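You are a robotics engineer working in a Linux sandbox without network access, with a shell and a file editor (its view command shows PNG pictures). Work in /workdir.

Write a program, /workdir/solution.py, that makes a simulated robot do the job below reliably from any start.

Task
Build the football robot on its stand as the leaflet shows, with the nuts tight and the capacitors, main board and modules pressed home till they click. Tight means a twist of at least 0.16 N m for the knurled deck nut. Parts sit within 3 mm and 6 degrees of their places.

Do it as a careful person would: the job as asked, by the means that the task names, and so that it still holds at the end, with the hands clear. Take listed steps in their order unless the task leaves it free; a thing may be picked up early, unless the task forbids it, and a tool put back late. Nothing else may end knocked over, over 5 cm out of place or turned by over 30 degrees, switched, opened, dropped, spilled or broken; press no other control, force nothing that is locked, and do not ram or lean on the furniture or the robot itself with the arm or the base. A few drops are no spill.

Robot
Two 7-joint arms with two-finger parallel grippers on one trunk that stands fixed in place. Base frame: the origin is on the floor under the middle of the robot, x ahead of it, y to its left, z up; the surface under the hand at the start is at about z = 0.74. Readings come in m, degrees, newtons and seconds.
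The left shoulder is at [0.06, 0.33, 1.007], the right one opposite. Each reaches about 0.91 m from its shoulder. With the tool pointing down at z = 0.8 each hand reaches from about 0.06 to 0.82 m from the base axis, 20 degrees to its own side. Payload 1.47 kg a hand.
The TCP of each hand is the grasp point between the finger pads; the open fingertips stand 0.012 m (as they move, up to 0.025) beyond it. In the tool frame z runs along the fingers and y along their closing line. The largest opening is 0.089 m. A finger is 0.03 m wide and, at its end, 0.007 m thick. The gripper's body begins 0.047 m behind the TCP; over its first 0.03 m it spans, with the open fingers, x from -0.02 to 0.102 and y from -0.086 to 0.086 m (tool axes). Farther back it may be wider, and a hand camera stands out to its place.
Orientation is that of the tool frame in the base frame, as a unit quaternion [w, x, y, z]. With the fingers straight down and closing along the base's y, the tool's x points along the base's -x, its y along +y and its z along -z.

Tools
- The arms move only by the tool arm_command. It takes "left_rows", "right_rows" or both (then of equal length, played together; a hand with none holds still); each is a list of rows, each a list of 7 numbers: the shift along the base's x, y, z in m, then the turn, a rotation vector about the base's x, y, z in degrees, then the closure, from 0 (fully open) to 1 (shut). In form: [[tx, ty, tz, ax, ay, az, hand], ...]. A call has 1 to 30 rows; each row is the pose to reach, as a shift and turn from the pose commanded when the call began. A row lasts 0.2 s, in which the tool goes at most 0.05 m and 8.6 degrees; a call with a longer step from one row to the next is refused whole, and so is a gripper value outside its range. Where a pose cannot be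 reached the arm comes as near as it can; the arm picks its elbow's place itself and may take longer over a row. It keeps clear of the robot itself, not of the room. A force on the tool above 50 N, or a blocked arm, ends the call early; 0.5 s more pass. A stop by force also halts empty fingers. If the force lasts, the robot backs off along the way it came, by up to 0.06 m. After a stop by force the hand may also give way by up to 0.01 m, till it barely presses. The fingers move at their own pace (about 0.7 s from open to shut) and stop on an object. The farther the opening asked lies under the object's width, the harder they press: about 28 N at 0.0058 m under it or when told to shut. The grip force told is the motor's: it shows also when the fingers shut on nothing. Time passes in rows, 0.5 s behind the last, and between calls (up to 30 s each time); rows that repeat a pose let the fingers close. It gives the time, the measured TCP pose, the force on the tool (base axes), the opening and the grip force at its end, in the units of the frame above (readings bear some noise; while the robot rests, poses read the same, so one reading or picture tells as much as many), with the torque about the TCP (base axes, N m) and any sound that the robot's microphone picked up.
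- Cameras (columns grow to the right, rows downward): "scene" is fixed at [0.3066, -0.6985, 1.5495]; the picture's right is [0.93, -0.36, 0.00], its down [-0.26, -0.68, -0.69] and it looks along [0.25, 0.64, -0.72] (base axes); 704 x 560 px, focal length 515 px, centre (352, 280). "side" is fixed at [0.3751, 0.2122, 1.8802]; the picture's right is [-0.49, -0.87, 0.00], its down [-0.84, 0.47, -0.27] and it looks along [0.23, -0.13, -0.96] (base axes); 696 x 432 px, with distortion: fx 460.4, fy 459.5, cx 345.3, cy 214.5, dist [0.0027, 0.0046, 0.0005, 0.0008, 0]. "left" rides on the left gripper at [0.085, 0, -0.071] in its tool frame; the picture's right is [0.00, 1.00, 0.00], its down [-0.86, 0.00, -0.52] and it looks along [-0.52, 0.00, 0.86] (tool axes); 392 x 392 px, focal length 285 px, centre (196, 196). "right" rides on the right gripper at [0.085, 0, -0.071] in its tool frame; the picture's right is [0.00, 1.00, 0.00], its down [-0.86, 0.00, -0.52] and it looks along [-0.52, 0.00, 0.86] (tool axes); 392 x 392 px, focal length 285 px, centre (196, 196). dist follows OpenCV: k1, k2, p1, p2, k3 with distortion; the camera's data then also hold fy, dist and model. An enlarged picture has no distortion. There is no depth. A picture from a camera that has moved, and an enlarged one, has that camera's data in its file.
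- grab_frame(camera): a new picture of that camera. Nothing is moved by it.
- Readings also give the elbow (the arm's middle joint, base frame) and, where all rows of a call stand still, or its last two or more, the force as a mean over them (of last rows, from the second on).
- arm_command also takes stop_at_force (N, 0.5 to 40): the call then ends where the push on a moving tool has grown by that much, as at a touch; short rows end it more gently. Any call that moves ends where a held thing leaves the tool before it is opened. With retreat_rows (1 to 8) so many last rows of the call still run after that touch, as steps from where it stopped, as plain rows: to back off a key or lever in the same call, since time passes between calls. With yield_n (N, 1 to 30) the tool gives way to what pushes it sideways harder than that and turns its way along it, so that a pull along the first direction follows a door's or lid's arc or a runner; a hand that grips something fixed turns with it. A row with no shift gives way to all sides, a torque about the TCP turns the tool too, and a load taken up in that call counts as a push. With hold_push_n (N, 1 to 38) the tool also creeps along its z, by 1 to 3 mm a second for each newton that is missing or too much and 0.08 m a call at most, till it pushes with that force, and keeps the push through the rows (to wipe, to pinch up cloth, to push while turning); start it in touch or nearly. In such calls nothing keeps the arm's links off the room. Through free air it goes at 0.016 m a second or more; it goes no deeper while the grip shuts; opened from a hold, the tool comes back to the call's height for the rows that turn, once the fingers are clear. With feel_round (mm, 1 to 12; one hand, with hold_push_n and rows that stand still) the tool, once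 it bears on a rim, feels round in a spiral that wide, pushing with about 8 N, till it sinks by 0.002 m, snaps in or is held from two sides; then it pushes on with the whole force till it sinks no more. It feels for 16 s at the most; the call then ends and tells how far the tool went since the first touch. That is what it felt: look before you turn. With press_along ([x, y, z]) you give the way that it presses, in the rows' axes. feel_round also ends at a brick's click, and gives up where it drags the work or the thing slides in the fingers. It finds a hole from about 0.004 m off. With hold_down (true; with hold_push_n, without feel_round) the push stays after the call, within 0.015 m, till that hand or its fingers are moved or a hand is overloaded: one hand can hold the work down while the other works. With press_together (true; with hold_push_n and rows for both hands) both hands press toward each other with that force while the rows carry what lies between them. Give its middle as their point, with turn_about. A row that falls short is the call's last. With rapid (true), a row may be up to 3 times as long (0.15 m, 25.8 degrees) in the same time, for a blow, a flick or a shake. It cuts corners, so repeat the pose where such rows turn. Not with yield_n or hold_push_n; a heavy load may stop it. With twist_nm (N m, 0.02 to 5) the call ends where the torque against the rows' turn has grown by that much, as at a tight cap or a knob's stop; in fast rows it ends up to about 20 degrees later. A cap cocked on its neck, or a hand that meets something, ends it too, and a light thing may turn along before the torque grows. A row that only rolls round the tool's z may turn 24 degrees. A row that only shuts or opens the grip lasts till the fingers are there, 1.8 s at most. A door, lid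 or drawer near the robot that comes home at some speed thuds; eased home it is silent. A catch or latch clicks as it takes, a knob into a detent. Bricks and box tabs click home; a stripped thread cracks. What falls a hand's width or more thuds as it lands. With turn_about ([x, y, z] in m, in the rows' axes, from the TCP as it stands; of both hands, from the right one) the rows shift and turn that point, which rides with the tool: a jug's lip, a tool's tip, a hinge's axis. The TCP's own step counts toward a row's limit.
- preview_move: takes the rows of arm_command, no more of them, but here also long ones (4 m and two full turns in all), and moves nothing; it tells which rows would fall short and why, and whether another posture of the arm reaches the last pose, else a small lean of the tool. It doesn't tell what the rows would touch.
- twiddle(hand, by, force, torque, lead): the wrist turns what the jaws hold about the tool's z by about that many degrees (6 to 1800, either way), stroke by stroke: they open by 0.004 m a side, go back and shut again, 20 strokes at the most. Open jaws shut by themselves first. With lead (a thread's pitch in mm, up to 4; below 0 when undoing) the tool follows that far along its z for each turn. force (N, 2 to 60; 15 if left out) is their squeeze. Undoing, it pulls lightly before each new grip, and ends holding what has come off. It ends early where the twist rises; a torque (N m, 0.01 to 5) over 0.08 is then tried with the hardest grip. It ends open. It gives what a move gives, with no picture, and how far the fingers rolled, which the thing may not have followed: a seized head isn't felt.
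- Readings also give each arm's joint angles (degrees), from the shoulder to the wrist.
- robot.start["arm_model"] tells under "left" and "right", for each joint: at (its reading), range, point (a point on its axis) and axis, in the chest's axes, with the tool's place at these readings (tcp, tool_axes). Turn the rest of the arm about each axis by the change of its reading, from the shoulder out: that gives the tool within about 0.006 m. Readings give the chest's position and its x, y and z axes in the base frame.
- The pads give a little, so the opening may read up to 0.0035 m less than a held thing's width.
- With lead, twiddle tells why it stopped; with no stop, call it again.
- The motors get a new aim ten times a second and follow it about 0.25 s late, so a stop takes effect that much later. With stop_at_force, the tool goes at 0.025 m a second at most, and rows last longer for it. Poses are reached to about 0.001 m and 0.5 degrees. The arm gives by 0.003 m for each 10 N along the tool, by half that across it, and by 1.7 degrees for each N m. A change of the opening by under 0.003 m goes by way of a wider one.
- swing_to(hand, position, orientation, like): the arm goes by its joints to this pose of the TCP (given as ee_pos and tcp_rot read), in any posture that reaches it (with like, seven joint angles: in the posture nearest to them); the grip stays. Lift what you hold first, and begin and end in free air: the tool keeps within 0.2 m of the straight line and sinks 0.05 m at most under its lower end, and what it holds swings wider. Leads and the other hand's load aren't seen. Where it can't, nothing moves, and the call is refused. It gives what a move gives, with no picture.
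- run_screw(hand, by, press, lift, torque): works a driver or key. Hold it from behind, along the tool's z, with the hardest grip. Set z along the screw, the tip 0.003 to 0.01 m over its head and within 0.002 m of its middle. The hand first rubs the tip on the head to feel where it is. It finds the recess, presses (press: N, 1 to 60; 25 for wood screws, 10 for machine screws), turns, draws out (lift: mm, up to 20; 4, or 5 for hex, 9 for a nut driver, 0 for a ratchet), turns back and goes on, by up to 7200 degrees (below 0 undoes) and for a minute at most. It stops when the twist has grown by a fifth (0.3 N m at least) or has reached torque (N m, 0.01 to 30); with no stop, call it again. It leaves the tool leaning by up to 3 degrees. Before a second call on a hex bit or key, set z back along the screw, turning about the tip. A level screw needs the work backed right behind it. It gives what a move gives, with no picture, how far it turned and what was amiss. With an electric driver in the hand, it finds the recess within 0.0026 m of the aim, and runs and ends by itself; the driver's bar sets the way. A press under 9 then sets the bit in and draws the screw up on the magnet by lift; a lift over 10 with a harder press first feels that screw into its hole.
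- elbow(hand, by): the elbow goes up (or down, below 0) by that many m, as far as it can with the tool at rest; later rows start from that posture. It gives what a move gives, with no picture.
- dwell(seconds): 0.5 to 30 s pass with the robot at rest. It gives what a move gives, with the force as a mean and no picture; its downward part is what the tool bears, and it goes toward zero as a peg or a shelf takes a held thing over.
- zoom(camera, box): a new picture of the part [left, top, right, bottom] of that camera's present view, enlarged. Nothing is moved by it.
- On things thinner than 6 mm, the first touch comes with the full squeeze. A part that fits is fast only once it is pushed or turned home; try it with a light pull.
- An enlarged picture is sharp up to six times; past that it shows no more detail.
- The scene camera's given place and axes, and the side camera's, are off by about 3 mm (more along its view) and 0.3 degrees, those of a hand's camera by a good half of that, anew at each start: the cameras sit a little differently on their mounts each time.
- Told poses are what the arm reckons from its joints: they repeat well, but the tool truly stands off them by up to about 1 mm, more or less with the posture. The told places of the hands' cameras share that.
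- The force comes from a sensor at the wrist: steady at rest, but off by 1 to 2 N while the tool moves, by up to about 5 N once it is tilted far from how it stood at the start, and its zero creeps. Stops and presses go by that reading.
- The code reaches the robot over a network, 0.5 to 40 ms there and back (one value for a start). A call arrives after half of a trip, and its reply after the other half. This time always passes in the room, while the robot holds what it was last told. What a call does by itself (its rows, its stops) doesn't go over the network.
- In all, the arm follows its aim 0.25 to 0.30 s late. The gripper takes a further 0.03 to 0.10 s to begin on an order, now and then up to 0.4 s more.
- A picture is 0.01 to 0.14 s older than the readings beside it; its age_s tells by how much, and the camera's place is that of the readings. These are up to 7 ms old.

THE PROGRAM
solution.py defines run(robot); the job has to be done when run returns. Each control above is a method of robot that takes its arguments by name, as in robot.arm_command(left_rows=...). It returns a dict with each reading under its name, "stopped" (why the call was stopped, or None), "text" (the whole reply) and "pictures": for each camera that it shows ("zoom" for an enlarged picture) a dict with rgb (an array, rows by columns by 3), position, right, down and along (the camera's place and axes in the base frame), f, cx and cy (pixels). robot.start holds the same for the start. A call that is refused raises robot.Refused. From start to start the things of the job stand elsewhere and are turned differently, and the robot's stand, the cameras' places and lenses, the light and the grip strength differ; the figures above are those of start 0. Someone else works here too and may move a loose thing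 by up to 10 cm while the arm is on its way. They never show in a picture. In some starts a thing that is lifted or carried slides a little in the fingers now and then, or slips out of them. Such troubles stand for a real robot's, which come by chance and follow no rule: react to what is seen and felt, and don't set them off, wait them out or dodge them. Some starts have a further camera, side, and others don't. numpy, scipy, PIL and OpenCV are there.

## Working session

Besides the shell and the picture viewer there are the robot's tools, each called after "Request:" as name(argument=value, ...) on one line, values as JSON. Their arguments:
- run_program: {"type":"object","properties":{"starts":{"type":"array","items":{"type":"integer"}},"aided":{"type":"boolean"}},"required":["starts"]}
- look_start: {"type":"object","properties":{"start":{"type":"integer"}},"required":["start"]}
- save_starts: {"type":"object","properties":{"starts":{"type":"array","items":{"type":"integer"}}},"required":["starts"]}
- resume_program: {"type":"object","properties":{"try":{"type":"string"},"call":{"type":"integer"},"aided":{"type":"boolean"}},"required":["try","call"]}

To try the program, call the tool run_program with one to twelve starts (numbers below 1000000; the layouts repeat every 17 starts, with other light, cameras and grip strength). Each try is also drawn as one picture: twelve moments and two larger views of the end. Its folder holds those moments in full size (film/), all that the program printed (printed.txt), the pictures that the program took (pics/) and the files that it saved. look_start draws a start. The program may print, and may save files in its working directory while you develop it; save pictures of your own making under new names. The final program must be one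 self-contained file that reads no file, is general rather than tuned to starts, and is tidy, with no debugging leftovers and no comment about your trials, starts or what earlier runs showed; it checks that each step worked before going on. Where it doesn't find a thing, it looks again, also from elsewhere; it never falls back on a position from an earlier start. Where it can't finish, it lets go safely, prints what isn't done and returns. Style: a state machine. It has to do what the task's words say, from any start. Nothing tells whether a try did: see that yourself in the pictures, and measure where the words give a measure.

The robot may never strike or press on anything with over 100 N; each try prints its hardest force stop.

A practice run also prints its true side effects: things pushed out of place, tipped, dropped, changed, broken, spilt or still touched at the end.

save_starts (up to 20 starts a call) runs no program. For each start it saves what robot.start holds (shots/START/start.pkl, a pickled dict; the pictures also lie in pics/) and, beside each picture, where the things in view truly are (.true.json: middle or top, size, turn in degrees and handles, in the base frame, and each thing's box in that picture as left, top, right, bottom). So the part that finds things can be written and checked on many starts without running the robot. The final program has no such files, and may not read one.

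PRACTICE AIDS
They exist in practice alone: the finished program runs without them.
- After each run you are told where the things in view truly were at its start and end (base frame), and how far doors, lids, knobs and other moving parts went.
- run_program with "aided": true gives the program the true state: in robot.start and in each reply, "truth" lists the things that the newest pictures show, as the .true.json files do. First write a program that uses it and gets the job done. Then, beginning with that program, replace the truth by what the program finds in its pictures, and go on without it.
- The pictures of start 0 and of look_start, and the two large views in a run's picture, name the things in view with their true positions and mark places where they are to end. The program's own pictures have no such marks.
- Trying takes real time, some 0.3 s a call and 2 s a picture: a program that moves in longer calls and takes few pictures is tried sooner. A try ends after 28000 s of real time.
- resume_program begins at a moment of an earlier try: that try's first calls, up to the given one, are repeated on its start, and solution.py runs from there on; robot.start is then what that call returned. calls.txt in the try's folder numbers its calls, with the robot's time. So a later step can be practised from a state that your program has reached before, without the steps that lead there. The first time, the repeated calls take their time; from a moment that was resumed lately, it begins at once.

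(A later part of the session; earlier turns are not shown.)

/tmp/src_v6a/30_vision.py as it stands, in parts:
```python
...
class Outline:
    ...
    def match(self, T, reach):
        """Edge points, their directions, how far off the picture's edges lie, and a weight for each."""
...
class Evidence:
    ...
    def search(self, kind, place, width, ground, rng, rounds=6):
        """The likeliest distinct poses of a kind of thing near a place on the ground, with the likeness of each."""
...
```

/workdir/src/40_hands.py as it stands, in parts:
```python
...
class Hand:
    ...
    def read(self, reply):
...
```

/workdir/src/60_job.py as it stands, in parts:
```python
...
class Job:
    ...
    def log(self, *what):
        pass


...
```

Request:
run_program(starts=[48,50,51,36,41,35,37,38], aided=true)

```text
start 48: the program ran to its end; ended at 2007 s after 987 calls; force stops 0; side effects: none; picture: runs/026_start48/film.png
truly, at the start (base frame, m): drive unit middle [0.348, 0.308, 0.759], turned 90.0 degrees; drive unit middle [0.395, 0.379, 0.765], turned 177.0 degrees; drive unit middle [0.417, 0.202, 0.776], turned 177.0 degrees; drive unit middle [0.34, -0.097, 0.759], turned 172.0 degrees; kicker solenoid middle [0.703, -0.051, 0.754], turned -180.0 degrees; dribbler head middle [0.801, -0.323, 0.767], turned -72.0 degrees; spacer sleeve middle [0.598, -0.224, 0.778], turned -83.0 degrees; spacer sleeve middle [0.605, -0.279, 0.778], turned -83.0 degrees; spacer sleeve middle [0.612, -0.333, 0.778], turned -83.0 degrees; deck plate middle [0.6, 0.182, 0.747], turned -20.0 degrees; battery pack middle [0.462, -0.493, 0.795], turned -132.0 degrees; kicker capacitor middle [0.721, -0.457, 0.765], turned -87.0 degrees; kicker capacitor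 middle [0.71, -0.129, 0.765], turned 56.0 degrees; knurled deck nut middle [0.333, 0.068, 0.747], turned -47.0 degrees; knurled deck nut middle [0.505, -0.236, 0.747], turned 21.0 degrees; knurled deck nut middle [0.459, -0.212, 0.747], turned -170.0 degrees
truly, at the end (base frame, m): drive unit middle [0.502, 0.007, 0.792], turned 120.0 degrees; drive unit middle [0.502, -0.107, 0.792], turned -121.0 degrees; drive unit middle [0.584, -0.096, 0.792], turned -44.0 degrees; drive unit middle [0.584, -0.004, 0.792], turned 43.0 degrees; kicker solenoid middle [0.509, -0.05, 0.782], turned -91.0 degrees; dribbler head middle [0.477, -0.049, 0.795], turned 90.0 degrees; spacer sleeve middle [0.561, -0.05, 0.797], turned 130.0 degrees; spacer sleeve middle [0.546, -0.126, 0.797], turned -156.0 degrees; spacer sleeve middle [0.547, 0.026, 0.797], turned -172.0 degrees; deck plate middle [0.545, -0.051, 0.833], turned -91.0 degrees; battery pack middle [0.605, -0.051, 0.823], turned -90.0 degrees; kicker capacitor middle [0.538, -0.016, 0.793], turned -128.0 degrees; kicker capacitor middle [0.538, -0.084, 0.793], turned -21.0 degrees; knurled deck nut middle [0.546, 0.026, 0.836], turned -72.0 degrees; knurled deck nut middle [0.546, -0.126, 0.836], turned 19.0 degrees; knurled deck nut middle [0.561, -0.05, 0.836], turned -128.0 degrees
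pick: the drive has slipped out
pick: the drive has slipped out
pick: the drive has slipped out
calls 987 real 2491 {'arm_command': 1908, 'grab_frame': 2, 'zoom': 168, 'swing_to': 5, 'elbow': 4} cpu 196 left 0

start 50: the program ran to its end; ended at 2338 s after 1113 calls; force stops 0; side effects: none; picture: runs/026_start50/film.png
truly, at the start (base frame, m): drive unit middle [0.446, 0.332, 0.759], turned -82.0 degrees; drive unit middle [0.497, 0.496, 0.763], turned 66.0 degrees; drive unit middle [0.565, 0.564, 0.759], turned 2.0 degrees; drive unit middle [0.476, 0.065, 0.759], turned 82.0 degrees; kicker solenoid middle [0.608, -0.476, 0.754], turned -59.0 degrees; dribbler head middle [0.596, -0.154, 0.767], turned -120.0 degrees; spacer sleeve middle [0.742, -0.17, 0.778], turned -89.0 degrees; spacer sleeve middle [0.743, -0.225, 0.778], turned -89.0 degrees; spacer sleeve middle [0.743, -0.28, 0.778], turned -89.0 degrees; deck plate middle [0.701, 0.301, 0.747], turned -27.0 degrees; battery pack middle [0.66, -0.224, 0.795], turned -87.0 degrees; kicker capacitor middle [0.431, -0.118, 0.765], turned -10.0 degrees; kicker capacitor middle [0.476, -0.175, 0.765], turned 136.0 degrees; knurled deck nut middle [0.656, -0.284, 0.747], turned -45.0 degrees; knurled deck nut middle [0.482, -0.307, 0.747], turned -9.0 degrees; knurled deck nut middle [0.78, -0.1, 0.747], turned -99.0 degrees
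truly, at the end (base frame, m): drive unit middle [0.684, 0.045, 0.792], turned 44.0 degrees; drive unit middle [0.602, -0.057, 0.792], turned -121.0 degrees; drive unit middle [0.603, 0.056, 0.792], turned 120.0 degrees; drive unit middle [0.683, -0.046, 0.792], turned -45.0 degrees; kicker solenoid middle [0.609, 0.0, 0.782], turned -90.0 degrees; dribbler head middle [0.576, 0.0, 0.795], turned -90.0 degrees; spacer sleeve middle [0.661, -0.001, 0.797], turned -69.0 degrees; spacer sleeve middle [0.646, -0.077, 0.797], turned -90.0 degrees; spacer sleeve middle [0.646, 0.076, 0.797], turned -64.0 degrees; deck plate middle [0.645, 0.0, 0.833], turned -90.0 degrees; battery pack middle [0.705, -0.001, 0.823], turned -90.0 degrees; kicker capacitor middle [0.638, 0.033, 0.793], turned 4.0 degrees; kicker capacitor middle [0.638, -0.035, 0.793], turned 58.0 degrees; knurled deck nut middle [0.645, -0.077, 0.836], turned 178.0 degrees; knurled deck nut middle [0.646, 0.075, 0.836], turned -159.0 degrees; knurled deck nut middle [0.661, -0.001, 0.836], turned 62.0 degrees
pick: the drive has slipped out
pick: the fingers closed to 0 mm on the deck
align: stopped in row 16 (right hand): the held thing left the tool; the commanded pose is now the measured one
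align: stopped in row 9 (right hand): the held thing left the tool; the commanded pose is now the measured one
calls 1113 real 2680 {'arm_command': 2048, 'grab_frame': 2, 'zoom': 195, 'elbow': 6} cpu 221 left 0

start 51: the program ran to its end; ended at 1892 s after 927 calls; force stops 0; side effects: none; picture: runs/026_start51/film.png
truly, at the start (base frame, m): drive unit middle [0.79, 0.404, 0.759], turned 60.0 degrees; drive unit middle [0.433, 0.415, 0.759], turned 88.0 degrees; drive unit middle [0.508, 0.042, 0.768], turned 179.0 degrees; drive unit middle [0.411, 0.253, 0.759], turned 127.0 degrees; kicker solenoid middle [0.459, -0.076, 0.754], turned -147.0 degrees; dribbler head middle [0.547, -0.32, 0.767], turned 32.0 degrees; spacer sleeve middle [0.759, -0.187, 0.778], turned -88.0 degrees; spacer sleeve middle [0.76, -0.242, 0.778], turned -88.0 degrees; spacer sleeve middle [0.762, -0.297, 0.778], turned -88.0 degrees; deck plate middle [0.654, 0.169, 0.747], turned -101.0 degrees; battery pack middle [0.671, -0.446, 0.795], turned -90.0 degrees; kicker capacitor middle [0.486, -0.452, 0.765], turned -101.0 degrees; kicker capacitor middle [0.648, -0.176, 0.765], turned -56.0 degrees; knurled deck nut middle [0.598, -0.424, 0.747], turned 134.0 degrees; knurled deck nut middle [0.593, -0.196, 0.747], turned 66.0 degrees; knurled deck nut middle [0.495, -0.148, 0.747], turned -116.0 degrees
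truly, at the end (base frame, m): drive unit middle [0.6, -0.107, 0.792], turned -121.0 degrees; drive unit middle [0.6, 0.006, 0.792], turned 122.0 degrees; drive unit middle [0.682, -0.097, 0.792], turned -44.0 degrees; drive unit middle [0.682, -0.005, 0.792], turned 44.0 degrees; kicker solenoid middle [0.607, -0.051, 0.782], turned -90.0 degrees; dribbler head middle [0.575, -0.05, 0.795], turned 90.0 degrees; spacer sleeve middle [0.66, -0.05, 0.797], turned -65.0 degrees; spacer sleeve middle [0.645, -0.127, 0.797], turned -83.0 degrees; spacer sleeve middle [0.645, 0.025, 0.797], turned -58.0 degrees; deck plate middle [0.643, -0.051, 0.833], turned -89.0 degrees; battery pack middle [0.703, -0.051, 0.823], turned -89.0 degrees; kicker capacitor middle [0.636, -0.017, 0.793], turned 121.0 degrees; kicker capacitor middle [0.636, -0.085, 0.793], turned -132.0 degrees; knurled deck nut middle [0.644, 0.025, 0.836], turned -127.0 degrees; knurled deck nut middle [0.659, -0.051, 0.836], turned -172.0 degrees; knurled deck nut middle [0.644, -0.127, 0.836], turned -79.0 degrees
calls 927 real 2389 {'arm_command': 1826, 'grab_frame': 3, 'zoom': 173, 'elbow': 3, 'swing_to': 2} cpu 176 left 0

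start 36: the program ran to its end; ended at 1966 s after 936 calls; force stops 0; side effects: none; picture: runs/026_start36/film.png
truly, at the start (base frame, m): drive unit middle [0.398, 0.517, 0.763], turned 121.0 degrees; drive unit middle [0.437, 0.041, 0.763], turned 147.0 degrees; drive unit middle [0.432, 0.399, 0.766], turned -178.0 degrees; drive unit middle [0.417, 0.185, 0.759], turned -49.0 degrees; kicker solenoid middle [0.47, -0.131, 0.754], turned 117.0 degrees; dribbler head middle [0.439, -0.421, 0.767], turned -71.0 degrees; spacer sleeve middle [0.643, -0.135, 0.778], turned -91.0 degrees; spacer sleeve middle [0.642, -0.19, 0.778], turned -91.0 degrees; spacer sleeve middle [0.641, -0.245, 0.778], turned -91.0 degrees; deck plate middle [0.619, 0.255, 0.747], turned -99.0 degrees; battery pack middle [0.816, -0.232, 0.795], turned -68.0 degrees; kicker capacitor middle [0.562, -0.103, 0.765], turned -70.0 degrees; kicker capacitor middle [0.489, -0.424, 0.765], turned 163.0 degrees; knurled deck nut middle [0.566, -0.464, 0.747], turned 30.0 degrees; knurled deck nut middle [0.715, -0.364, 0.747], turned 5.0 degrees; knurled deck nut middle [0.577, -0.297, 0.747], turned -165.0 degrees
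truly, at the end (base frame, m): drive unit middle [0.552, 0.107, 0.792], turned 121.0 degrees; drive unit middle [0.634, 0.003, 0.792], turned -45.0 degrees; drive unit middle [0.634, 0.095, 0.792], turned 44.0 degrees; drive unit middle [0.552, -0.007, 0.792], turned -121.0 degrees; kicker solenoid middle [0.559, 0.049, 0.782], turned -90.0 degrees; dribbler head middle [0.526, 0.05, 0.795], turned 90.0 degrees; spacer sleeve middle [0.611, 0.05, 0.797], turned 8.0 degrees; spacer sleeve middle [0.596, -0.027, 0.797], turned 27.0 degrees; spacer sleeve middle [0.597, 0.125, 0.797], turned -70.0 degrees; deck plate middle [0.595, 0.048, 0.833], turned -91.0 degrees; battery pack middle [0.655, 0.048, 0.823], turned -90.0 degrees; kicker capacitor middle [0.588, 0.015, 0.793], turned -100.0 degrees; kicker capacitor middle [0.588, 0.083, 0.793], turned -73.0 degrees; knurled deck nut middle [0.596, 0.125, 0.836], turned -95.0 degrees; knurled deck nut middle [0.595, -0.027, 0.836], turned -163.0 degrees; knurled deck nut middle [0.611, 0.049, 0.836], turned -142.0 degrees
calls 936 real 2334 {'arm_command': 1790, 'grab_frame': 2, 'zoom': 152, 'elbow': 6, 'swing_to': 9} cpu 174 left 0

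start 41: the program ran to its end; ended at 1932 s after 947 calls; force stops 0; side effects: none; picture: runs/026_start41/film.png
truly, at the start (base frame, m): drive unit middle [0.36, 0.263, 0.759], turned 151.0 degrees; drive unit middle [0.44, 0.353, 0.765], turned -177.0 degrees; drive unit middle [0.475, 0.299, 0.776], turned -173.0 degrees; drive unit middle [0.56, -0.177, 0.759], turned -21.0 degrees; kicker solenoid middle [0.54, -0.268, 0.754], turned 22.0 degrees; dribbler head middle [0.44, 0.013, 0.767], turned 41.0 degrees; spacer sleeve middle [0.675, -0.137, 0.778], turned -100.0 degrees; spacer sleeve middle [0.666, -0.191, 0.778], turned -100.0 degrees; spacer sleeve middle [0.656, -0.245, 0.778], turned -100.0 degrees; deck plate middle [0.629, 0.235, 0.747], turned -86.0 degrees; battery pack middle [0.682, -0.499, 0.795], turned -164.0 degrees; kicker capacitor middle [0.845, -0.225, 0.765], turned 101.0 degrees; kicker capacitor middle [0.496, -0.374, 0.765], turned -174.0 degrees; knurled deck nut middle [0.434, -0.206, 0.747], turned 81.0 degrees; knurled deck nut middle [0.4, -0.071, 0.747], turned -153.0 degrees; knurled deck nut middle [0.432, -0.409, 0.747], turned -24.0 degrees
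truly, at the end (base frame, m): drive unit middle [0.551, 0.056, 0.792], turned 121.0 degrees; drive unit middle [0.634, 0.045, 0.792], turned 44.0 degrees; drive unit middle [0.633, -0.048, 0.792], turned -44.0 degrees; drive unit middle [0.551, -0.057, 0.792], turned -121.0 degrees; kicker solenoid middle [0.558, -0.001, 0.782], turned -90.0 degrees; dribbler head middle [0.526, -0.001, 0.795], turned -91.0 degrees; spacer sleeve middle [0.611, -0.001, 0.797], turned -156.0 degrees; spacer sleeve middle [0.595, -0.077, 0.797], turned 65.0 degrees; spacer sleeve middle [0.596, 0.075, 0.797], turned -157.0 degrees; deck plate middle [0.594, -0.001, 0.833], turned -90.0 degrees; battery pack middle [0.654, -0.001, 0.823], turned -90.0 degrees; kicker capacitor middle [0.587, -0.035, 0.793], turned 162.0 degrees; kicker capacitor middle [0.587, 0.033, 0.793], turned 73.0 degrees; knurled deck nut middle [0.595, -0.077, 0.836], turned -18.0 degrees; knurled deck nut middle [0.61, -0.001, 0.836], turned -74.0 degrees; knurled deck nut middle [0.596, 0.075, 0.836], turned 31.0 degrees
pick: the fingers closed to 0 mm on the nut
calls 947 real 2399 {'arm_command': 1792, 'grab_frame': 3, 'zoom': 180, 'elbow': 2} cpu 215 left 0

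start 35: the program ran to its end; ended at 2236 s after 1035 calls; force stops 0; side effects: none; picture: runs/026_start35/film.png
truly, at the start (base frame, m): drive unit middle [0.311, 0.337, 0.759], turned -121.0 degrees; drive unit middle [0.344, 0.287, 0.759], turned 81.0 degrees; drive unit middle [0.318, -0.1, 0.759], turned -152.0 degrees; drive unit middle [0.311, 0.071, 0.759], turned -122.0 degrees; kicker solenoid middle [0.441, -0.409, 0.754], turned 27.0 degrees; dribbler head middle [0.479, -0.296, 0.767], turned -107.0 degrees; spacer sleeve middle [0.588, -0.258, 0.778], turned -77.0 degrees; spacer sleeve middle [0.6, -0.312, 0.778], turned -77.0 degrees; spacer sleeve middle [0.612, -0.365, 0.778], turned -77.0 degrees; deck plate middle [0.594, 0.121, 0.747], turned -136.0 degrees; battery pack middle [0.749, -0.459, 0.757], turned 16.0 degrees; kicker capacitor middle [0.342, -0.17, 0.765], turned 176.0 degrees; kicker capacitor middle [0.688, -0.579, 0.765], turned 49.0 degrees; knurled deck nut middle [0.694, -0.224, 0.747], turned 83.0 degrees; knurled deck nut middle [0.75, -0.401, 0.747], turned -133.0 degrees; knurled deck nut middle [0.368, -0.499, 0.747], turned 43.0 degrees
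truly, at the end (base frame, m): drive unit middle [0.5, -0.156, 0.792], turned -122.0 degrees; drive unit middle [0.502, -0.043, 0.792], turned 120.0 degrees; drive unit middle [0.583, -0.147, 0.792], turned -46.0 degrees; drive unit middle [0.585, -0.055, 0.792], turned 43.0 degrees; kicker solenoid middle [0.509, -0.099, 0.782], turned -91.0 degrees; dribbler head middle [0.476, -0.098, 0.795], turned -91.0 degrees; spacer sleeve middle [0.561, -0.101, 0.797], turned 173.0 degrees; spacer sleeve middle [0.544, -0.176, 0.797], turned 1.0 degrees; spacer sleeve middle [0.547, -0.024, 0.797], turned -23.0 degrees; deck plate middle [0.545, -0.101, 0.833], turned -91.0 degrees; battery pack middle [0.604, -0.103, 0.823], turned -91.0 degrees; kicker capacitor middle [0.537, -0.134, 0.793], turned 84.0 degrees; kicker capacitor middle [0.539, -0.066, 0.793], turned 54.0 degrees; knurled deck nut middle [0.561, -0.101, 0.836], turned -120.0 degrees; knurled deck nut middle [0.544, -0.177, 0.836], turned -169.0 degrees; knurled deck nut middle [0.548, -0.025, 0.836], turned 126.0 degrees
pick: the fingers closed to 63 mm on the drive
pick: the fingers closed to 0 mm on the battery
calls 1035 real 2716 {'arm_command': 2078, 'grab_frame': 2, 'zoom': 181, 'swing_to': 4, 'elbow': 3} cpu 227 left 0

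start 37: the program ran to its end; ended at 1917 s after 949 calls; force stops 0; side effects: none; picture: runs/026_start37/film.png
truly, at the start (base frame, m): drive unit middle [0.337, 0.266, 0.759], turned -91.0 degrees; drive unit middle [0.539, 0.473, 0.759], turned 102.0 degrees; drive unit middle [0.315, 0.49, 0.759], turned -167.0 degrees; drive unit middle [0.398, 0.027, 0.759], turned 8.0 degrees; kicker solenoid middle [0.425, -0.24, 0.754], turned -133.0 degrees; dribbler head middle [0.447, -0.548, 0.767], turned -123.0 degrees; spacer sleeve middle [0.64, -0.23, 0.778], turned -90.0 degrees; spacer sleeve middle [0.64, -0.285, 0.778], turned -90.0 degrees; spacer sleeve middle [0.64, -0.34, 0.778], turned -90.0 degrees; deck plate middle [0.605, 0.153, 0.747], turned 89.0 degrees; battery pack middle [0.557, -0.466, 0.795], turned 30.0 degrees; kicker capacitor middle [0.403, -0.162, 0.765], turned 87.0 degrees; kicker capacitor middle [0.461, -0.436, 0.765], turned -81.0 degrees; knurled deck nut middle [0.506, -0.336, 0.747], turned -13.0 degrees; knurled deck nut middle [0.666, -0.001, 0.747], turned -56.0 degrees; knurled deck nut middle [0.665, -0.097, 0.747], turned 103.0 degrees
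truly, at the end (base frame, m): drive unit middle [0.584, -0.004, 0.792], turned 43.0 degrees; drive unit middle [0.501, -0.105, 0.792], turned -122.0 degrees; drive unit middle [0.503, 0.007, 0.792], turned 121.0 degrees; drive unit middle [0.583, -0.096, 0.792], turned -46.0 degrees; kicker solenoid middle [0.509, -0.049, 0.782], turned -91.0 degrees; dribbler head middle [0.476, -0.048, 0.795], turned -91.0 degrees; spacer sleeve middle [0.562, -0.05, 0.797], turned 140.0 degrees; spacer sleeve middle [0.545, -0.125, 0.797], turned 65.0 degrees; spacer sleeve middle [0.547, 0.027, 0.797], turned 49.0 degrees; deck plate middle [0.545, -0.05, 0.833], turned -91.0 degrees; battery pack middle [0.604, -0.051, 0.823], turned -91.0 degrees; kicker capacitor middle [0.537, -0.084, 0.793], turned 53.0 degrees; kicker capacitor middle [0.539, -0.016, 0.793], turned -92.0 degrees; knurled deck nut middle [0.547, 0.026, 0.836], turned 39.0 degrees; knurled deck nut middle [0.544, -0.126, 0.836], turned -118.0 degrees; knurled deck nut middle [0.561, -0.05, 0.836], turned -4.0 degrees
calls 949 real 2500 {'arm_command': 1874, 'grab_frame': 2, 'zoom': 172, 'elbow': 21, 'swing_to': 3} cpu 199 left 0

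start 38: the program ran to its end; ended at 1977 s after 977 calls; force stops 0; side effects: none; picture: runs/026_start38/film.png
truly, at the start (base frame, m): drive unit middle [0.578, 0.446, 0.759], turned 3.0 degrees; drive unit middle [0.382, 0.342, 0.759], turned 96.0 degrees; drive unit middle [0.452, -0.006, 0.77], turned 136.0 degrees; drive unit middle [0.551, 0.211, 0.759], turned -80.0 degrees; kicker solenoid middle [0.485, -0.214, 0.754], turned 121.0 degrees; dribbler head middle [0.472, -0.311, 0.767], turned -20.0 degrees; spacer sleeve middle [0.698, -0.218, 0.778], turned -90.0 degrees; spacer sleeve middle [0.698, -0.273, 0.778], turned -90.0 degrees; spacer sleeve middle [0.697, -0.328, 0.778], turned -90.0 degrees; deck plate middle [0.71, 0.21, 0.747], turned 75.0 degrees; battery pack middle [0.609, -0.349, 0.795], turned -60.0 degrees; kicker capacitor middle [0.388, -0.308, 0.765], turned -76.0 degrees; kicker capacitor middle [0.437, -0.509, 0.765], turned 47.0 degrees; knurled deck nut middle [0.376, -0.14, 0.747], turned 134.0 degrees; knurled deck nut middle [0.639, -0.222, 0.747], turned -12.0 degrees; knurled deck nut middle [0.826, -0.448, 0.747], turned 71.0 degrees
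truly, at the end (base frame, m): drive unit middle [0.553, 0.009, 0.792], turned 119.0 degrees; drive unit middle [0.55, -0.105, 0.792], turned -123.0 degrees; drive unit middle [0.633, -0.096, 0.792], turned -46.0 degrees; drive unit middle [0.635, -0.004, 0.792], turned 43.0 degrees; kicker solenoid middle [0.558, -0.049, 0.782], turned -92.0 degrees; dribbler head middle [0.526, -0.048, 0.795], turned 89.0 degrees; spacer sleeve middle [0.61, -0.05, 0.797], turned 170.0 degrees; spacer sleeve middle [0.594, -0.125, 0.797], turned -136.0 degrees; spacer sleeve middle [0.598, 0.026, 0.797], turned 137.0 degrees; deck plate middle [0.595, -0.05, 0.833], turned -92.0 degrees; battery pack middle [0.655, -0.052, 0.823], turned -91.0 degrees; kicker capacitor middle [0.586, -0.083, 0.793], turned -49.0 degrees; kicker capacitor middle [0.588, -0.015, 0.793], turned -148.0 degrees; knurled deck nut middle [0.593, -0.126, 0.836], turned -174.0 degrees; knurled deck nut middle [0.61, -0.05, 0.836], turned -161.0 degrees; knurled deck nut middle [0.597, 0.026, 0.836], turned -53.0 degrees
pick: the fingers closed to 0 mm on the nut
calls 977 real 2418 {'arm_command': 1831, 'grab_frame': 3, 'zoom': 170, 'elbow': 1} cpu 200 left 0
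```

```bash
cd /workdir
cp -r src /tmp/src_v6; for s in 48 50 51 36 41 35 37 38; do echo "== $s snaps $(grep -c 'heard: snap' runs/026_start$s/log.txt) other: $(grep 'heard' runs/026_start$s/log.txt | grep '!' | grep -v snap | awk '{print $2,$4,$5}' | tr '\n' ';')"; grep -A1 "torque grew" runs/026_start$s/log.txt | grep stroke | cut -c1-150; done
```

```text
== 48 snaps 13 other: 
     658 stroke 0.24 2216.40 [ 0.13 -0.24  0.01] [-0.3  0.9 -0.5] -0.11 22.90
     752 stroke 0.24 2200.98 [0.31 0.27 0.28] [ 0.1  1.  -0.3] -0.09 22.40
     848 stroke 0.24 2196.78 [ 0.01  0.22 -0.72] [ 0.3 -0.5 -0.5] -0.02 22.40
== 50 snaps 13 other: 944 thud ;
     668 stroke 0.24 2220.73 [ 0.26  0.21 -0.38] [0.3 0.8 0.4] -0.01 22.40
     767 stroke 0.24 2201.20 [0.08 0.07 0.01] [ 0.5 -1.4  0.5] 0.01 22.40
     885 stroke 0.24 2197.65 [0.3  0.3  0.26] [0.4 0.1 0.4] -0.01 22.40
== 51 snaps 13 other: 
     599 stroke 0.24 2223.36 [-0.03 -0.05 -0.51] [-0.6 -0.8 -0.1] -0.03 22.40
     689 stroke 0.24 2214.12 [-0.04  0.21  0.59] [-0.4 -1.3  0.7] 0.01 22.40
     781 stroke 0.24 2209.13 [ 0.18 -0.21  0.52] [ 0.2 -0.8  0.5] -0.16 22.00
== 36 snaps 13 other: 
     594 stroke 0.24 2200.89 [ 0.02  0.38 -0.7 ] [-0.4  0.3  0.1] 0.02 22.40
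     689 stroke 0.24 2219.73 [ 0.09  0.19 -0.55] [-0.6 -0.3 -0.3] 0.00 22.80
     801 stroke 0.24 2183.92 [ 0.09  0.05 -0.43] [ 0.6  0.4 -0.1] -0.03 22.40
== 41 snaps 13 other: 
     621 stroke 0.24 2214.66 [ 0.    0.37 -0.24] [ 0.4 -1.4 -0.2] -0.07 22.20
     714 stroke 0.24 2220.53 [-0.18 -0.05  0.19] [ 0.2 -1.5 -0.1] 0.01 22.20
     808 stroke 0.24 2213.37 [-0.23  0.1  -0.7 ] [-0.5 -1.2 -0.6] 0.01 22.20
== 35 snaps 13 other: 
     635 stroke 0.24 2230.42 [-0.15  0.5  -0.28] [-0.4  0.6  0.1] -0.02 22.70
     727 stroke 0.24 2213.58 [-0.1  -0.24 -0.42] [ 0.8  0.5 -0.1] 0.01 22.40
     818 stroke 0.24 2184.13 [ 0.29 -0.01 -0.28] [ 0.8  0.1 -0.2] -0.01 22.40
== 37 snaps 13 other: 
     614 stroke 0.24 2206.28 [ 0.1  -0.36  0.03] [-0.4 -1.8 -0.4] 0.01 22.40
     710 stroke 0.24 2196.49 [-0.04  0.45 -0.48] [ 0.2 -1.8 -0.9] -0.02 22.80
     805 stroke 0.24 2198.84 [-0.22  0.37 -0.19] [ 0.2 -2.8 -1. ] -0.07 22.00
== 38 snaps 13 other: 
     598 stroke 0.24 2209.05 [-0.   -0.12  0.1 ] [0.1 0.4 0.1] -0.18 22.30
     693 stroke 0.24 2218.02 [-0.18  0.1  -0.3 ] [-0.3  0.3  0.1] -0.03 22.30
     840 stroke 0.24 2196.20 [ 0.22 -0.38 -0.48] [ 0.5 -0.7 -0.4] -0.18 22.30
```

View /workdir/runs/026_start50/film.png

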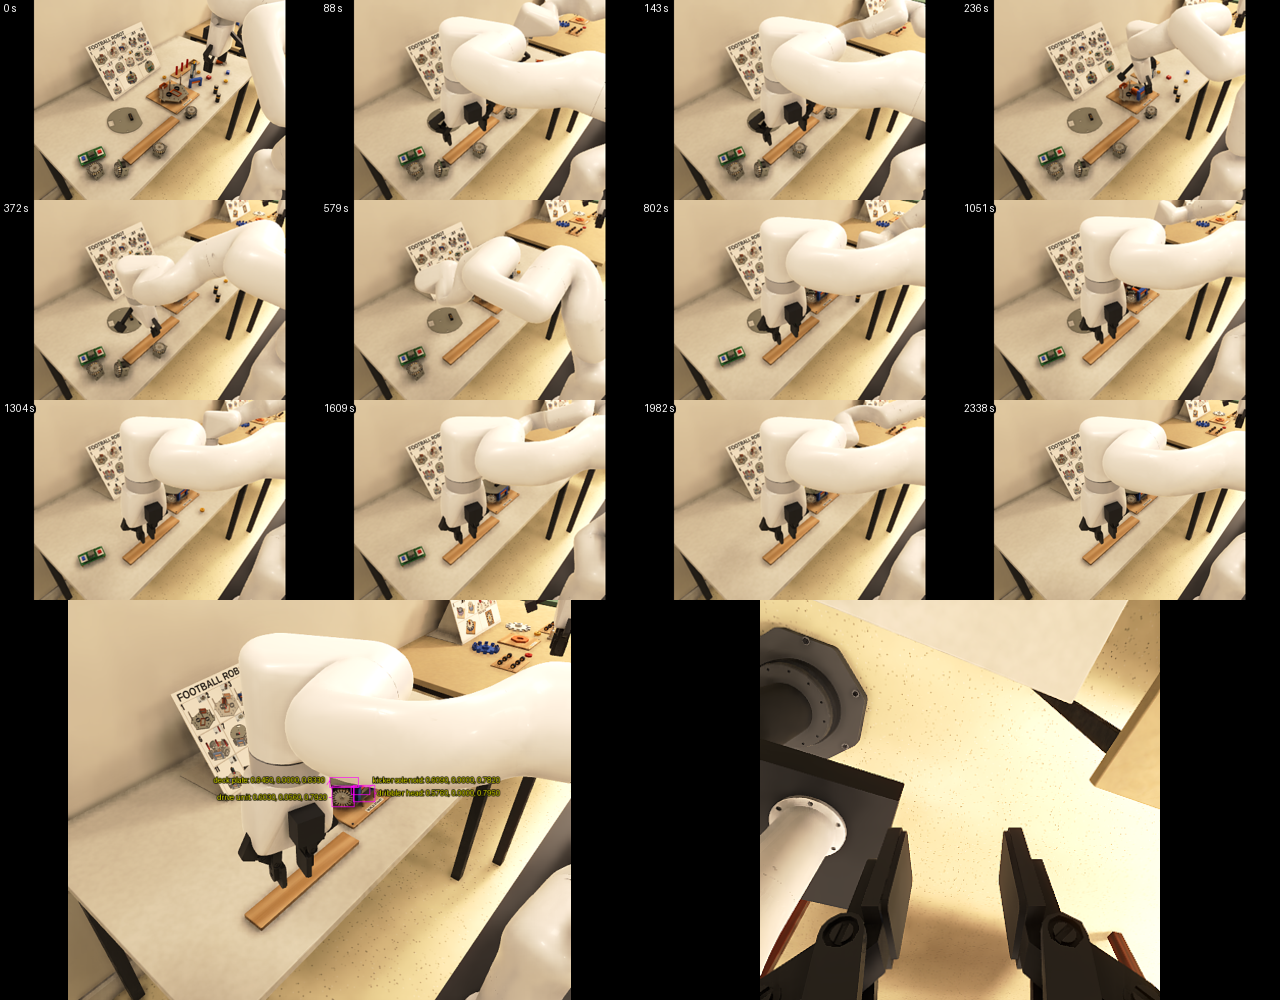

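```bash
cd /workdir; for s in 48 50 51 36 41 35 37 38; do echo -n "$s: $(grep -c '! .*heard: snap' runs/026_start$s/log.txt) "; done; echo; grep -n -B9 -A3 "trouble the drive has slipped" runs/026_start48/log.txt | cut -c1-210
```

```text
48: 5 50: 5 51: 5 36: 5 41: 5 35: 5 37: 5 38: 5 
56-135 CHOOSE drive t553 r280 tangle 18 55
57-135 INSPECT drive t553 r280 tangle 18 55
58-    [416. 202. 777.] merit 1.50 borne 0.58 [truth-est [ 1.1 -0.4 -0.8] tilt 0/0 yaw 177.0/177]
59-143 PLAN drive t578 r303 tangle 14 36
60-    left w36.4 lean 0>0 tilt 0>0 open 52 final True goal [578. -91. 768.]
61-143 PICK drive t579 r303 tangle 14 36
62-     147 hover 0.58 [truth-est [ 1.1 -0.5 -0.8] tilt 0/0 yaw 177.0/177]
63-     152 grip 36.40 36.40 [ 0.42 -0.35 -0.19]
64-      ! 153 stopped in row 10 (left hand): the held thing left the tool; the commanded pose is now the measured one
65:     153 trouble the drive has slipped out
66-153 RECOVER drive t597 r328 tangle 22 36
67-155 INSPECT drive t599 r330 tangle 22 36
68-    [419. 199. 777.] merit 1.50 borne 0.58 [truth-est [ 1.  -0.4 -0.9] tilt 0/0 yaw 177.0/176]
--
124-     262 held 0.56 [-0.05 -0.    0.06 -0.04  0.05 -0.11] 0.57 [ 0.02  0.01  0.03 -0.04  0.09 -0.11] 56.70
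125-     263 staged [0.9 0.4 0. ] -0.34
126-265 INSPECT drive t883 r596 tangle 46 45
127-    [524. 501. 769.] merit 1.54 borne 0.61 [truth-est [ 0.7  0.4 -1. ] tilt 13/13 yaw -100.0/-100]
128-271 PLAN drive t904 r614 tangle 62 45
129-    left w36.4 lean 13>0 tilt 13>0 open 52 final True goal [505. -99. 768.]
130-271 PICK drive t904 r614 tangle 62 45
131-     274 hover 0.60 [truth-est [ 1.   0.3 -1. ] tilt 13/13 yaw -100.0/-100]
132-     279 grip 36.40 36.40 [ 0.32 -0.72  0.09]
133:     280 trouble the drive has slipped out
134-280 RECOVER drive t920 r634 tangle 63 45
135-      ! 281 stopped in row 1 (left hand): the held thing left the tool; the commanded pose is now the measured one
136-282 INSPECT drive t922 r636 tangle 65 45
--
164-     337 staged [ 0.5 -0.5  0. ] -0.40
165-339 INSPECT drive t1039 r768 tangle 32 45
166-    [524. 500. 769.] merit 1.54 borne 0.62 [truth-est [ 0.5 -0.7 -0.7] tilt 13/13 yaw 140.0/140]
167-346 PLAN drive t1057 r787 tangle 24 45
168-    left w36.4 lean 13>0 tilt 13>0 open 52 final True goal [506.   1. 768.]
169-346 PICK drive t1057 r787 tangle 24 45
170-     349 hover 0.59 [truth-est [ 0.3 -0.4 -0.7] tilt 13/13 yaw 140.0/140]
171-     351 grip 36.40 36.40 [ 0.76 -0.34 -0.16]
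172-      ! 352 stopped in row 10 (left hand): the held thing left the tool; the commanded pose is now the measured one
173:     352 trouble the drive has slipped out
174-352 RECOVER drive t1069 r806 tangle 17 45
175-354 INSPECT drive t1071 r808 tangle 17 45
176-    [535. 511. 769.] merit 1.56 borne 0.61 [truth-est [ 0.6 -0.8 -0.7] tilt 13/13 yaw 142.0/142]
```

```bash
cd /workdir; grep -n -B9 -A8 "trouble" runs/026_start50/log.txt | cut -c1-200 | grep -v CHOOSE
```

```text
75-160 INSPECT drive t600 r341 tangle 20 34
76-    [446. 331. 759.] merit 1.51 borne 0.61 [truth-est [-0.   0.8 -0.3] tilt 95/95 yaw -82.0/-83]
77-168 PLAN drive t623 r366 tangle 14 36
78-    left w56.6 lean 35>47 tilt 95>13 open 73 final False goal [623. 172. 743.]
79-168 PICK drive t625 r366 tangle 14 36
80-     172 hover 0.59 [truth-est [ 0.1  1.1 -0.2] tilt 95/95 yaw -82.0/-83]
81-     177 grip 57.00 56.60 [ 0.48 -0.67  1.05]
82-      ! 178 stopped in row 9 (left hand): the held thing left the tool; the commanded pose is now the measured one
83:     178 trouble the drive has slipped out
84-178 RECOVER drive t645 r392 tangle 20 36
85-180 INSPECT drive t647 r395 tangle 22 36
86-    [445. 338. 759.] merit 1.52 borne 0.62 [truth-est [-0.2  0.5  0.2] tilt 95/95 yaw -87.0/-91]
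87-188 PLAN drive t664 r412 tangle 15 36
88-    left w56.6 lean 35>47 tilt 95>13 open 73 final False goal [626. 176. 743.]
89-188 PICK drive t666 r412 tangle 15 36
90-     192 hover 0.58 [truth-est [0.3 0.7 0.1] tilt 95/95 yaw -87.0/-91]
91-     197 grip 57.00 56.60 [ 0.52 -0.56  1.  ]
--
279-    chassis [635.9    0.74 768.  ] -89.92318288256959
281-500 INSPECT deck t1327 r1104 tangle 15 46
282-    [700. 300. 746.] merit 1.64 borne 0.67 [truth-est [0.7 1.3 0.7] tilt 0/0 yaw -27.0/-27]
283-509 PLAN deck t1354 r1133 tangle 30 26
284-    left w13.9 lean 0>0 tilt 0>0 open 30 final True goal [636.   1. 826.]
285-509 PICK deck t1354 r1133 tangle 30 26
286-     513 hover 0.62 [truth-est [0.6 1.4 0.6] tilt 0/0 yaw -27.0/-27]
287-     518 grip 0.00 13.90 [0.32 0.47 0.21]
288:     518 trouble the fingers closed to 0 mm on the deck
289-518 RECOVER deck t1368 r1150 tangle 11 26
290-520 INSPECT deck t1369 r1153 tangle 12 26
291-    [738. 356. 746.] merit 1.66 borne 0.67 [truth-est [0.6 0.6 0.7] tilt 0/0 yaw -27.0/-27]
292-529 INSPECT deck t1388 r1175 tangle 25 26
293-    [739. 356. 746.] merit 1.59 borne 0.63 [truth-est [0.2 1.5 0.8] tilt 0/0 yaw -27.0/-27]
294-535 PLAN deck t1400 r1190 tangle 10 26
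295-    left w13.9 lean 0>0 tilt 0>0 open 30 final True goal [636.   1. 826.]
296-535 PICK deck t1400 r1190 tangle 10 26
--
460-932 PLAN gyro t2294 r1947 tangle 23 31
461-    right w22.8 lean 1>0 tilt 1>0 open 39 final True goal [608. -33. 842.]
462-932 PICK gyro t2295 r1947 tangle 23 31
463-     936 hover 0.74 
464-     941 grip 22.70 22.80 [ 0.78 -0.38 -0.02]
465-     943 held 0.73 [ 0.04  0.11  0.36  0.03  0.43 -0.02] 0.73 [-0.71  0.06  1.3   0.12  0.52 -0.1 ] 22.70
466-943 ALIGN gyro t2310 r1968 tangle 23 16
467-      ! 944 heard: thud
468-      ! 944 stopped in row 16 (right hand): the held thing left the tool; the commanded pose is now the measured one
469:     944 trouble stopped in row 16 (right hand): the held thing left the tool; the commanded pose is now the measured one
470-944 RECOVER gyro t2313 r1972 tangle 23 31
471-945 INSPECT gyro t2314 r1973 tangle 23 31
472-    [ 597. -124.  749.] merit 1.57 borne 0.60 
473-960 INSPECT gyro t2345 r2008 tangle 23 51
474-    [ 597. -123.  749.] merit 1.60 borne 0.61 
475-966 PLAN gyro t2358 r2025 tangle 23 55
476-    right w22.8 lean 0>0 tilt 0>0 open 39 final True goal [608. -33. 842.]
477-966 PICK gyro t2358 r2025 tangle 23 55
478-     969 hover 0.61 
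479-     973 grip 22.70 22.80 [ 0.96 -0.2   0.28]
480-     975 held 0.61 [-0.25  0.06 -0.08 -0.01  0.04  0.04] 0.63 [-1.12  0.02  1.14  0.01  0.45  0.01] 22.70
481-975 ALIGN gyro t2370 r2039 tangle 23 65
482-      ! 976 stopped in row 9 (right hand): the held thing left the tool; the commanded pose is now the measured one
483:     976 trouble stopped in row 9 (right hand): the held thing left the tool; the commanded pose is now the measured one
484-976 RECOVER gyro t2372 r2041 tangle 23 65
485-977 INSPECT gyro t2373 r2042 tangle 23 65
486-    [ 598. -118.  749.] merit 1.61 borne 0.63 
487-993 INSPECT gyro t2411 r2081 tangle 23 16
488-    [ 597. -117.  749.] merit 1.64 borne 0.64 
489-1000 PLAN gyro t2426 r2100 tangle 23 25
490-    right w22.8 lean 12>12 tilt 0>0 open 39 final False goal [454.   0. 740.]
491-1000 PICK gyro t2428 r2100 tangle 23 25
```

```bash
cd /workdir; grep -n -B8 -A16 "closed to 63" runs/026_start35/log.txt | cut -c1-200 | grep -v CHOOSE; echo; grep -n -B7 -A10 "closed to 63" runs/022_start6/log.txt | cut -c1-200 | grep -v CHOOSE; sed -n '/^DRIVE/,/^$/p' src/20_models.py
```

```text
104-219 INSPECT drive t779 r494 tangle 19 40
105-    [316. 337. 760.] merit 1.37 borne 0.49 [truth-est [-4.7 -0.3 -0.7] tilt 95/90 yaw -121.0/-123]
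106-227 PLAN drive t802 r520 tangle 23 29
107-    left w56.6 lean 31>47 tilt 90>13 open 73 final False goal [499. 453. 743.]
108-227 PICK drive t803 r520 tangle 23 29
109-     231 hover 0.45 [truth-est [-4.5 -0.5 -0.8] tilt 95/90 yaw -121.0/-122]
110-     236 grip 62.70 56.60 [-0.36 -0.33 -0.04]
111:     236 trouble the fingers closed to 63 mm on the drive
112-236 RECOVER drive t823 r543 tangle 12 29
113-238 INSPECT drive t828 r546 tangle 13 29
114-    [311. 339. 760.] merit 1.49 borne 0.59 [truth-est [ 0.8 -0.3 -0.7] tilt 95/95 yaw -120.0/-114]
115-246 PLAN drive t870 r568 tangle 39 29
116-    left w56.6 lean 49>49 tilt 95>95 open 67 final False goal [495. 425. 753.]
117-246 PICK drive t870 r568 tangle 39 29
118-     250 hover 0.52 [truth-est [-0.5 -0.7 -0.6] tilt 95/95 yaw -120.0/-113]
119-     255 grip 56.80 56.60 [-0.89 -0.07  0.32]
120-     257 held 0.61 [ 0.51  0.03  0.49  0.05 -0.1  -0.03] 0.61 [ 0.55  0.04  0.44  0.08 -0.17 -0.01] 56.80
121-257 STAGE drive t894 r595 tangle 22 29
122-     260 held 0.64 [-0.01  0.03  0.14  0.09  0.19 -0.03] 0.65 [-0.54  0.01  1.07  0.13  0.79  0.02] 56.80
123-     261 staged [-0.4 -0.3 -0.3] 0.09
124-263 INSPECT drive t916 r616 tangle 23 29
125-    [499. 451. 760.] merit 1.47 borne 0.57 [truth-est [-0.4 -0.  -0.7] tilt 95/95 yaw 80.0/83]
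126-270 PLAN drive t939 r636 tangle 12 29
127-    left w56.6 lean 35>47 tilt 95>13 open 73 final False goal [499. 453. 743.]

55-172 INSPECT drive t928 r379 tangle 21 48
56-    [308. 221. 760.] merit 1.31 borne 0.42 [truth-est [-3.7 -0.8 -1. ] tilt 95/93 yaw -113.0/-107]
57-179 PLAN drive t965 r396 tangle 61 48
58-    right w56.6 lean 45>35 tilt 93>13 open 73 final False goal [ 472. -147.  743.]
59-179 PICK drive t967 r396 tangle 61 48
60-     185 hover 0.61 [truth-est [-3.8 -0.5 -1. ] tilt 95/93 yaw -113.0/-107]
61-     190 grip 62.80 56.60 [-0.49 -0.7   2.39]
62:     190 trouble the fingers closed to 63 mm on the drive
63-190 RECOVER drive t1008 r442 tangle 30 42
64-192 INSPECT drive t1011 r444 tangle 30 44
65-    [307. 223. 760.] merit 1.33 borne 0.46 [truth-est [-0.8  0.2 -1.2] tilt 95/94 yaw -115.0/-118]
66-201 PLAN drive t1047 r473 tangle 12 50
67-    left w56.6 lean 34>47 tilt 94>13 open 63 final False goal [ 475. -150.  743.]
68-201 PICK drive t1048 r473 tangle 12 50
69-     205 hover 0.50 [truth-est [-1.1  0.8 -1. ] tilt 95/94 yaw -115.0/-117]
70-     210 grip 57.20 56.60 [-0.44 -0.63  0.06]
71-     212 held 0.42 [ 0.26 -0.05  0.49 -0.01  0.31  0.04] 0.42 [ 0.25 -0.04  0.56 -0.03  0.44  0.05] 57.20
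72-212 STAGE drive t1075 r503 tangle 36 50
DRIVE = Shape(drive_solids())
DECK = Shape(deck_solids(), 3)
SOLENOID = Shape([box(26, 50, (0, 2), "metal", 0.4), box(26, (-25, -22.4), (0, 28), "metal", 1),
                  box(26, (22.4, 25), (0, 28), "metal", 1), rod(Y, (0, 0, 15.2), 25, 44.8, "orange"),
                  rod(Y, (0, 0, 15.2), 8, (-41.8, -25), "metal"), box(34, (-45, -41.8), (8, 20.2), "metal", 1)])
DRIBBLER = Shape([box(75.9, 16, (42.2, 54), "blue", 1.4), box((26, 38), 16, (0, 42.2), "blue", 0.3),
                  box((-38, -26), 16, (0, 42.2), "blue", 0.3), rod(X, (0, 0, 30.8), 12.8, 52, "orange"),
                  spot(Z, (32, 0, 54.3), 4.4, "metal"), spot(Z, (-32, 0, 54.3), 4.4, "metal")])
CAPACITOR = Shape([rod(Z, (0, 0, 0), 22, (0, 50), "black", 1.4), spot(Z, (0, 0, 50), 17.1, "metal"),
                   rod(Z, (0, 0, 0), 22.2, (29.7, 35.8), "yellow")], 1.5)
SLEEVE = Shape([rod(Z, (0, 0, 0), 12.9, (0, 58), "red", 0.5), spot(Z, (0, 0, 58), 6.8, "black"),
                spot(-Z, (0, 0, 0), 6.8, "black")], 1.5)
NUT = Shape([rod(Z, (0, 0, 0), 22.5, (4.3, 14), "yellow"), rod(Z, (0, 0, 0), 12, (0, 4.3), "yellow"),
             spot(Z, (0, 0, 14), 6.4, "black"), spot(-Z, (0, 0, 0), 6.4, "black")], 1.5)
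BOARD = Shape([box(99.9, 56, (11.8, 13.9), "green"), box(22.1, 22.1, (13.9, 30.2), "metal"),
               box((-39, -27), 17.9, (13.9, 19.5), "blue", 0.3), box((25.5, 40.5), 14.9, (13.9, 19.5), "red", 0.3),
               patch((19.9, 46.1), 32.2, 13.9, "white"), patch((-46.1, -19.9), 32.2, 13.9, "white"),
               box(72.9, (-23.5, -18.1), (13.9, 17.3), "black")]
              + [rod(Z, (x, y, 0), 5, (0, 11.8), "yellow") for x in (45, -45) for y in (23, -23)], 2.5)
GYRO = Shape(module_solids(22.8, 22.8, "red"), 1.5)
RADIO = Shape(module_solids(19.8, 25.8, "blue"), 1.5)
BATTERY = Shape(battery_solids(), 2)
RAIL = Shape([box(325, 50, (0, 11.5), "wood", 0.5)], 5)
RACK = Shape([box(250, 56, (0, 9), "wood", 0.5)] + placed(shift(82, 0, 9), fence(38, 23, 3, 16, "wood")), 5)
LEAFLET = Shape(placed(turn(X, 55.5), [box(420, (10, 312), (-3, 0), "paper"), patch((-200, 48), (287, 307), 0, "print")]
                       + [spot(Z, (82 * column, y, 0), 62, "print") for column in range(-2, 3) for y in (133, 225)]
                       + [spot(Z, (x, 50, 0), size, "print") for x, size in ((-160, 45), (-40, 68), (119, 68))]), 8)
```

```bash
cd /workdir; python - <<'EOF'
import glob,re
for f in sorted(glob.glob('runs/0[12][0-9]_*/log.txt')):
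    L=open(f).read().split('\n'); st=None; ch=''; out=[]
    for i,l in enumerate(L):
        m=re.match(r'(\d+) ([A-Z]+) (\w*)',l)
        if m: st=m.groups()
        m=re.match(r'    chassis \[(.*)\]',l)
        if m: ch=[round(float(x)) for x in m[1].split()[:2]]
        if 'trouble' in l and ('slipped' in l or 'left the tool' in l):
            n=int(l.split()[0]); row=re.search(r'row (\d+)',L[i-1]+l)
            land=next((re.match(r'    (\[[^]]*\]) merit',x)[1] for x in L[i:i+30] if re.match(r'    \[[^]]*\] merit',x)),'?')
            out.append(f"{st[2]} {st[1]}+{n-int(st[0])} r{row[1] if row else '-'} {land}")
        if 'SLID' in l: out.append(f'slid {st[2]} {st[1]}')
    if out: print(f.split('/')[1],ch,'; '.join(out))
print(len(glob.glob('runs/02[0-6]_*/log.txt')))
EOF
```

```text
016_start1 [536, -100] slid solenoid ALIGN; drive STAGE+1 r28 [ 395. -127.  760.]; board PICK+10 r8 [519. 309. 756.]
016_start3 [534, -50] slid dribbler PICK; slid drive PICK; slid capacitor PICK; slid capacitor PICK; slid deck PICK; slid nut PICK
016_start4 [584, -52] slid sleeve PICK
021_start9 [635, 101] slid solenoid ALIGN; slid drive PICK; deck ALIGN+1 r12 [671. 279. 757.]; nut PICK+10 r10 [ 702. -275.  747.]; nut STAGE+1 r11 [ 633. -310.  748.]; slid battery PICK
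022_start10 [585, -50] slid drive STAGE; slid drive ALIGN
022_start11 [535, -53] slid gyro PICK
022_start2 [584, 49] nut ALIGN+1 r- [590. -27. 846.]; nut PICK+9 r6 [592. -27. 840.]; nut PICK+9 r9 [591. -26. 845.]; nut PICK+9 r8 [591. -28. 845.]; nut PICK+10 r8 [591. -34. 844.]; nut PICK+8 r8 [593. -37. 844.]; nut PICK+10 r10 [610.  31. 838.]; nut PICK+9 r6 [612.  31. 838.]; slid nut ALIGN; slid nut ALIGN
022_start3 [535, -50] slid drive PICK
022_start5 [535, -104] slid drive ALIGN; slid radio PICK
022_start7 [585, -1] dribbler ALIGN+1 r16 [441.  13. 813.]
025_start29 [534, -54] slid solenoid PICK; slid solenoid ALIGN; drive PICK+10 r10 [429. 511. 759.]; slid drive ALIGN
025_start31 [536, -51] slid dribbler PICK; slid nut PICK; slid nut ALIGN; slid nut ALIGN
025_start32 [536, -103] slid drive ALIGN; nut PICK+9 r9 [ 723. -335.  747.]; radio ALIGN+1 r16 [ 360. -285.  750.]; slid radio PICK
025_start34 [635, -50] slid drive STAGE; nut PICK+10 r10 [ 493. -145.  747.]; nut PICK+9 r10 [646.  34. 847.]; slid nut PICK; nut ALIGN+1 r29 [646.  26. 846.]; slid nut PICK; nut ALIGN+1 r21 [647.  34. 847.]; slid nut PICK; slid nut ALIGN; slid nut ALIGN
025_start42 [534, -51] solenoid PICK+10 r10 [ 521. -564.  754.]; slid solenoid PICK; solenoid ALIGN+1 r8 [ 524. -534.  755.]; slid drive ALIGN
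026_start48 [537, -51] drive PICK+10 r10 [419. 199. 777.]; drive PICK+9 r- [540. 508. 769.]; drive PICK+6 r10 [535. 511. 769.]
026_start50 [636, 1] slid drive ALIGN; drive PICK+10 r9 [445. 338. 759.]; slid drive PICK; gyro ALIGN+1 r16 [ 597. -124.  749.]; gyro ALIGN+1 r9 [ 598. -118.  749.]; slid gyro STAGE
38
```

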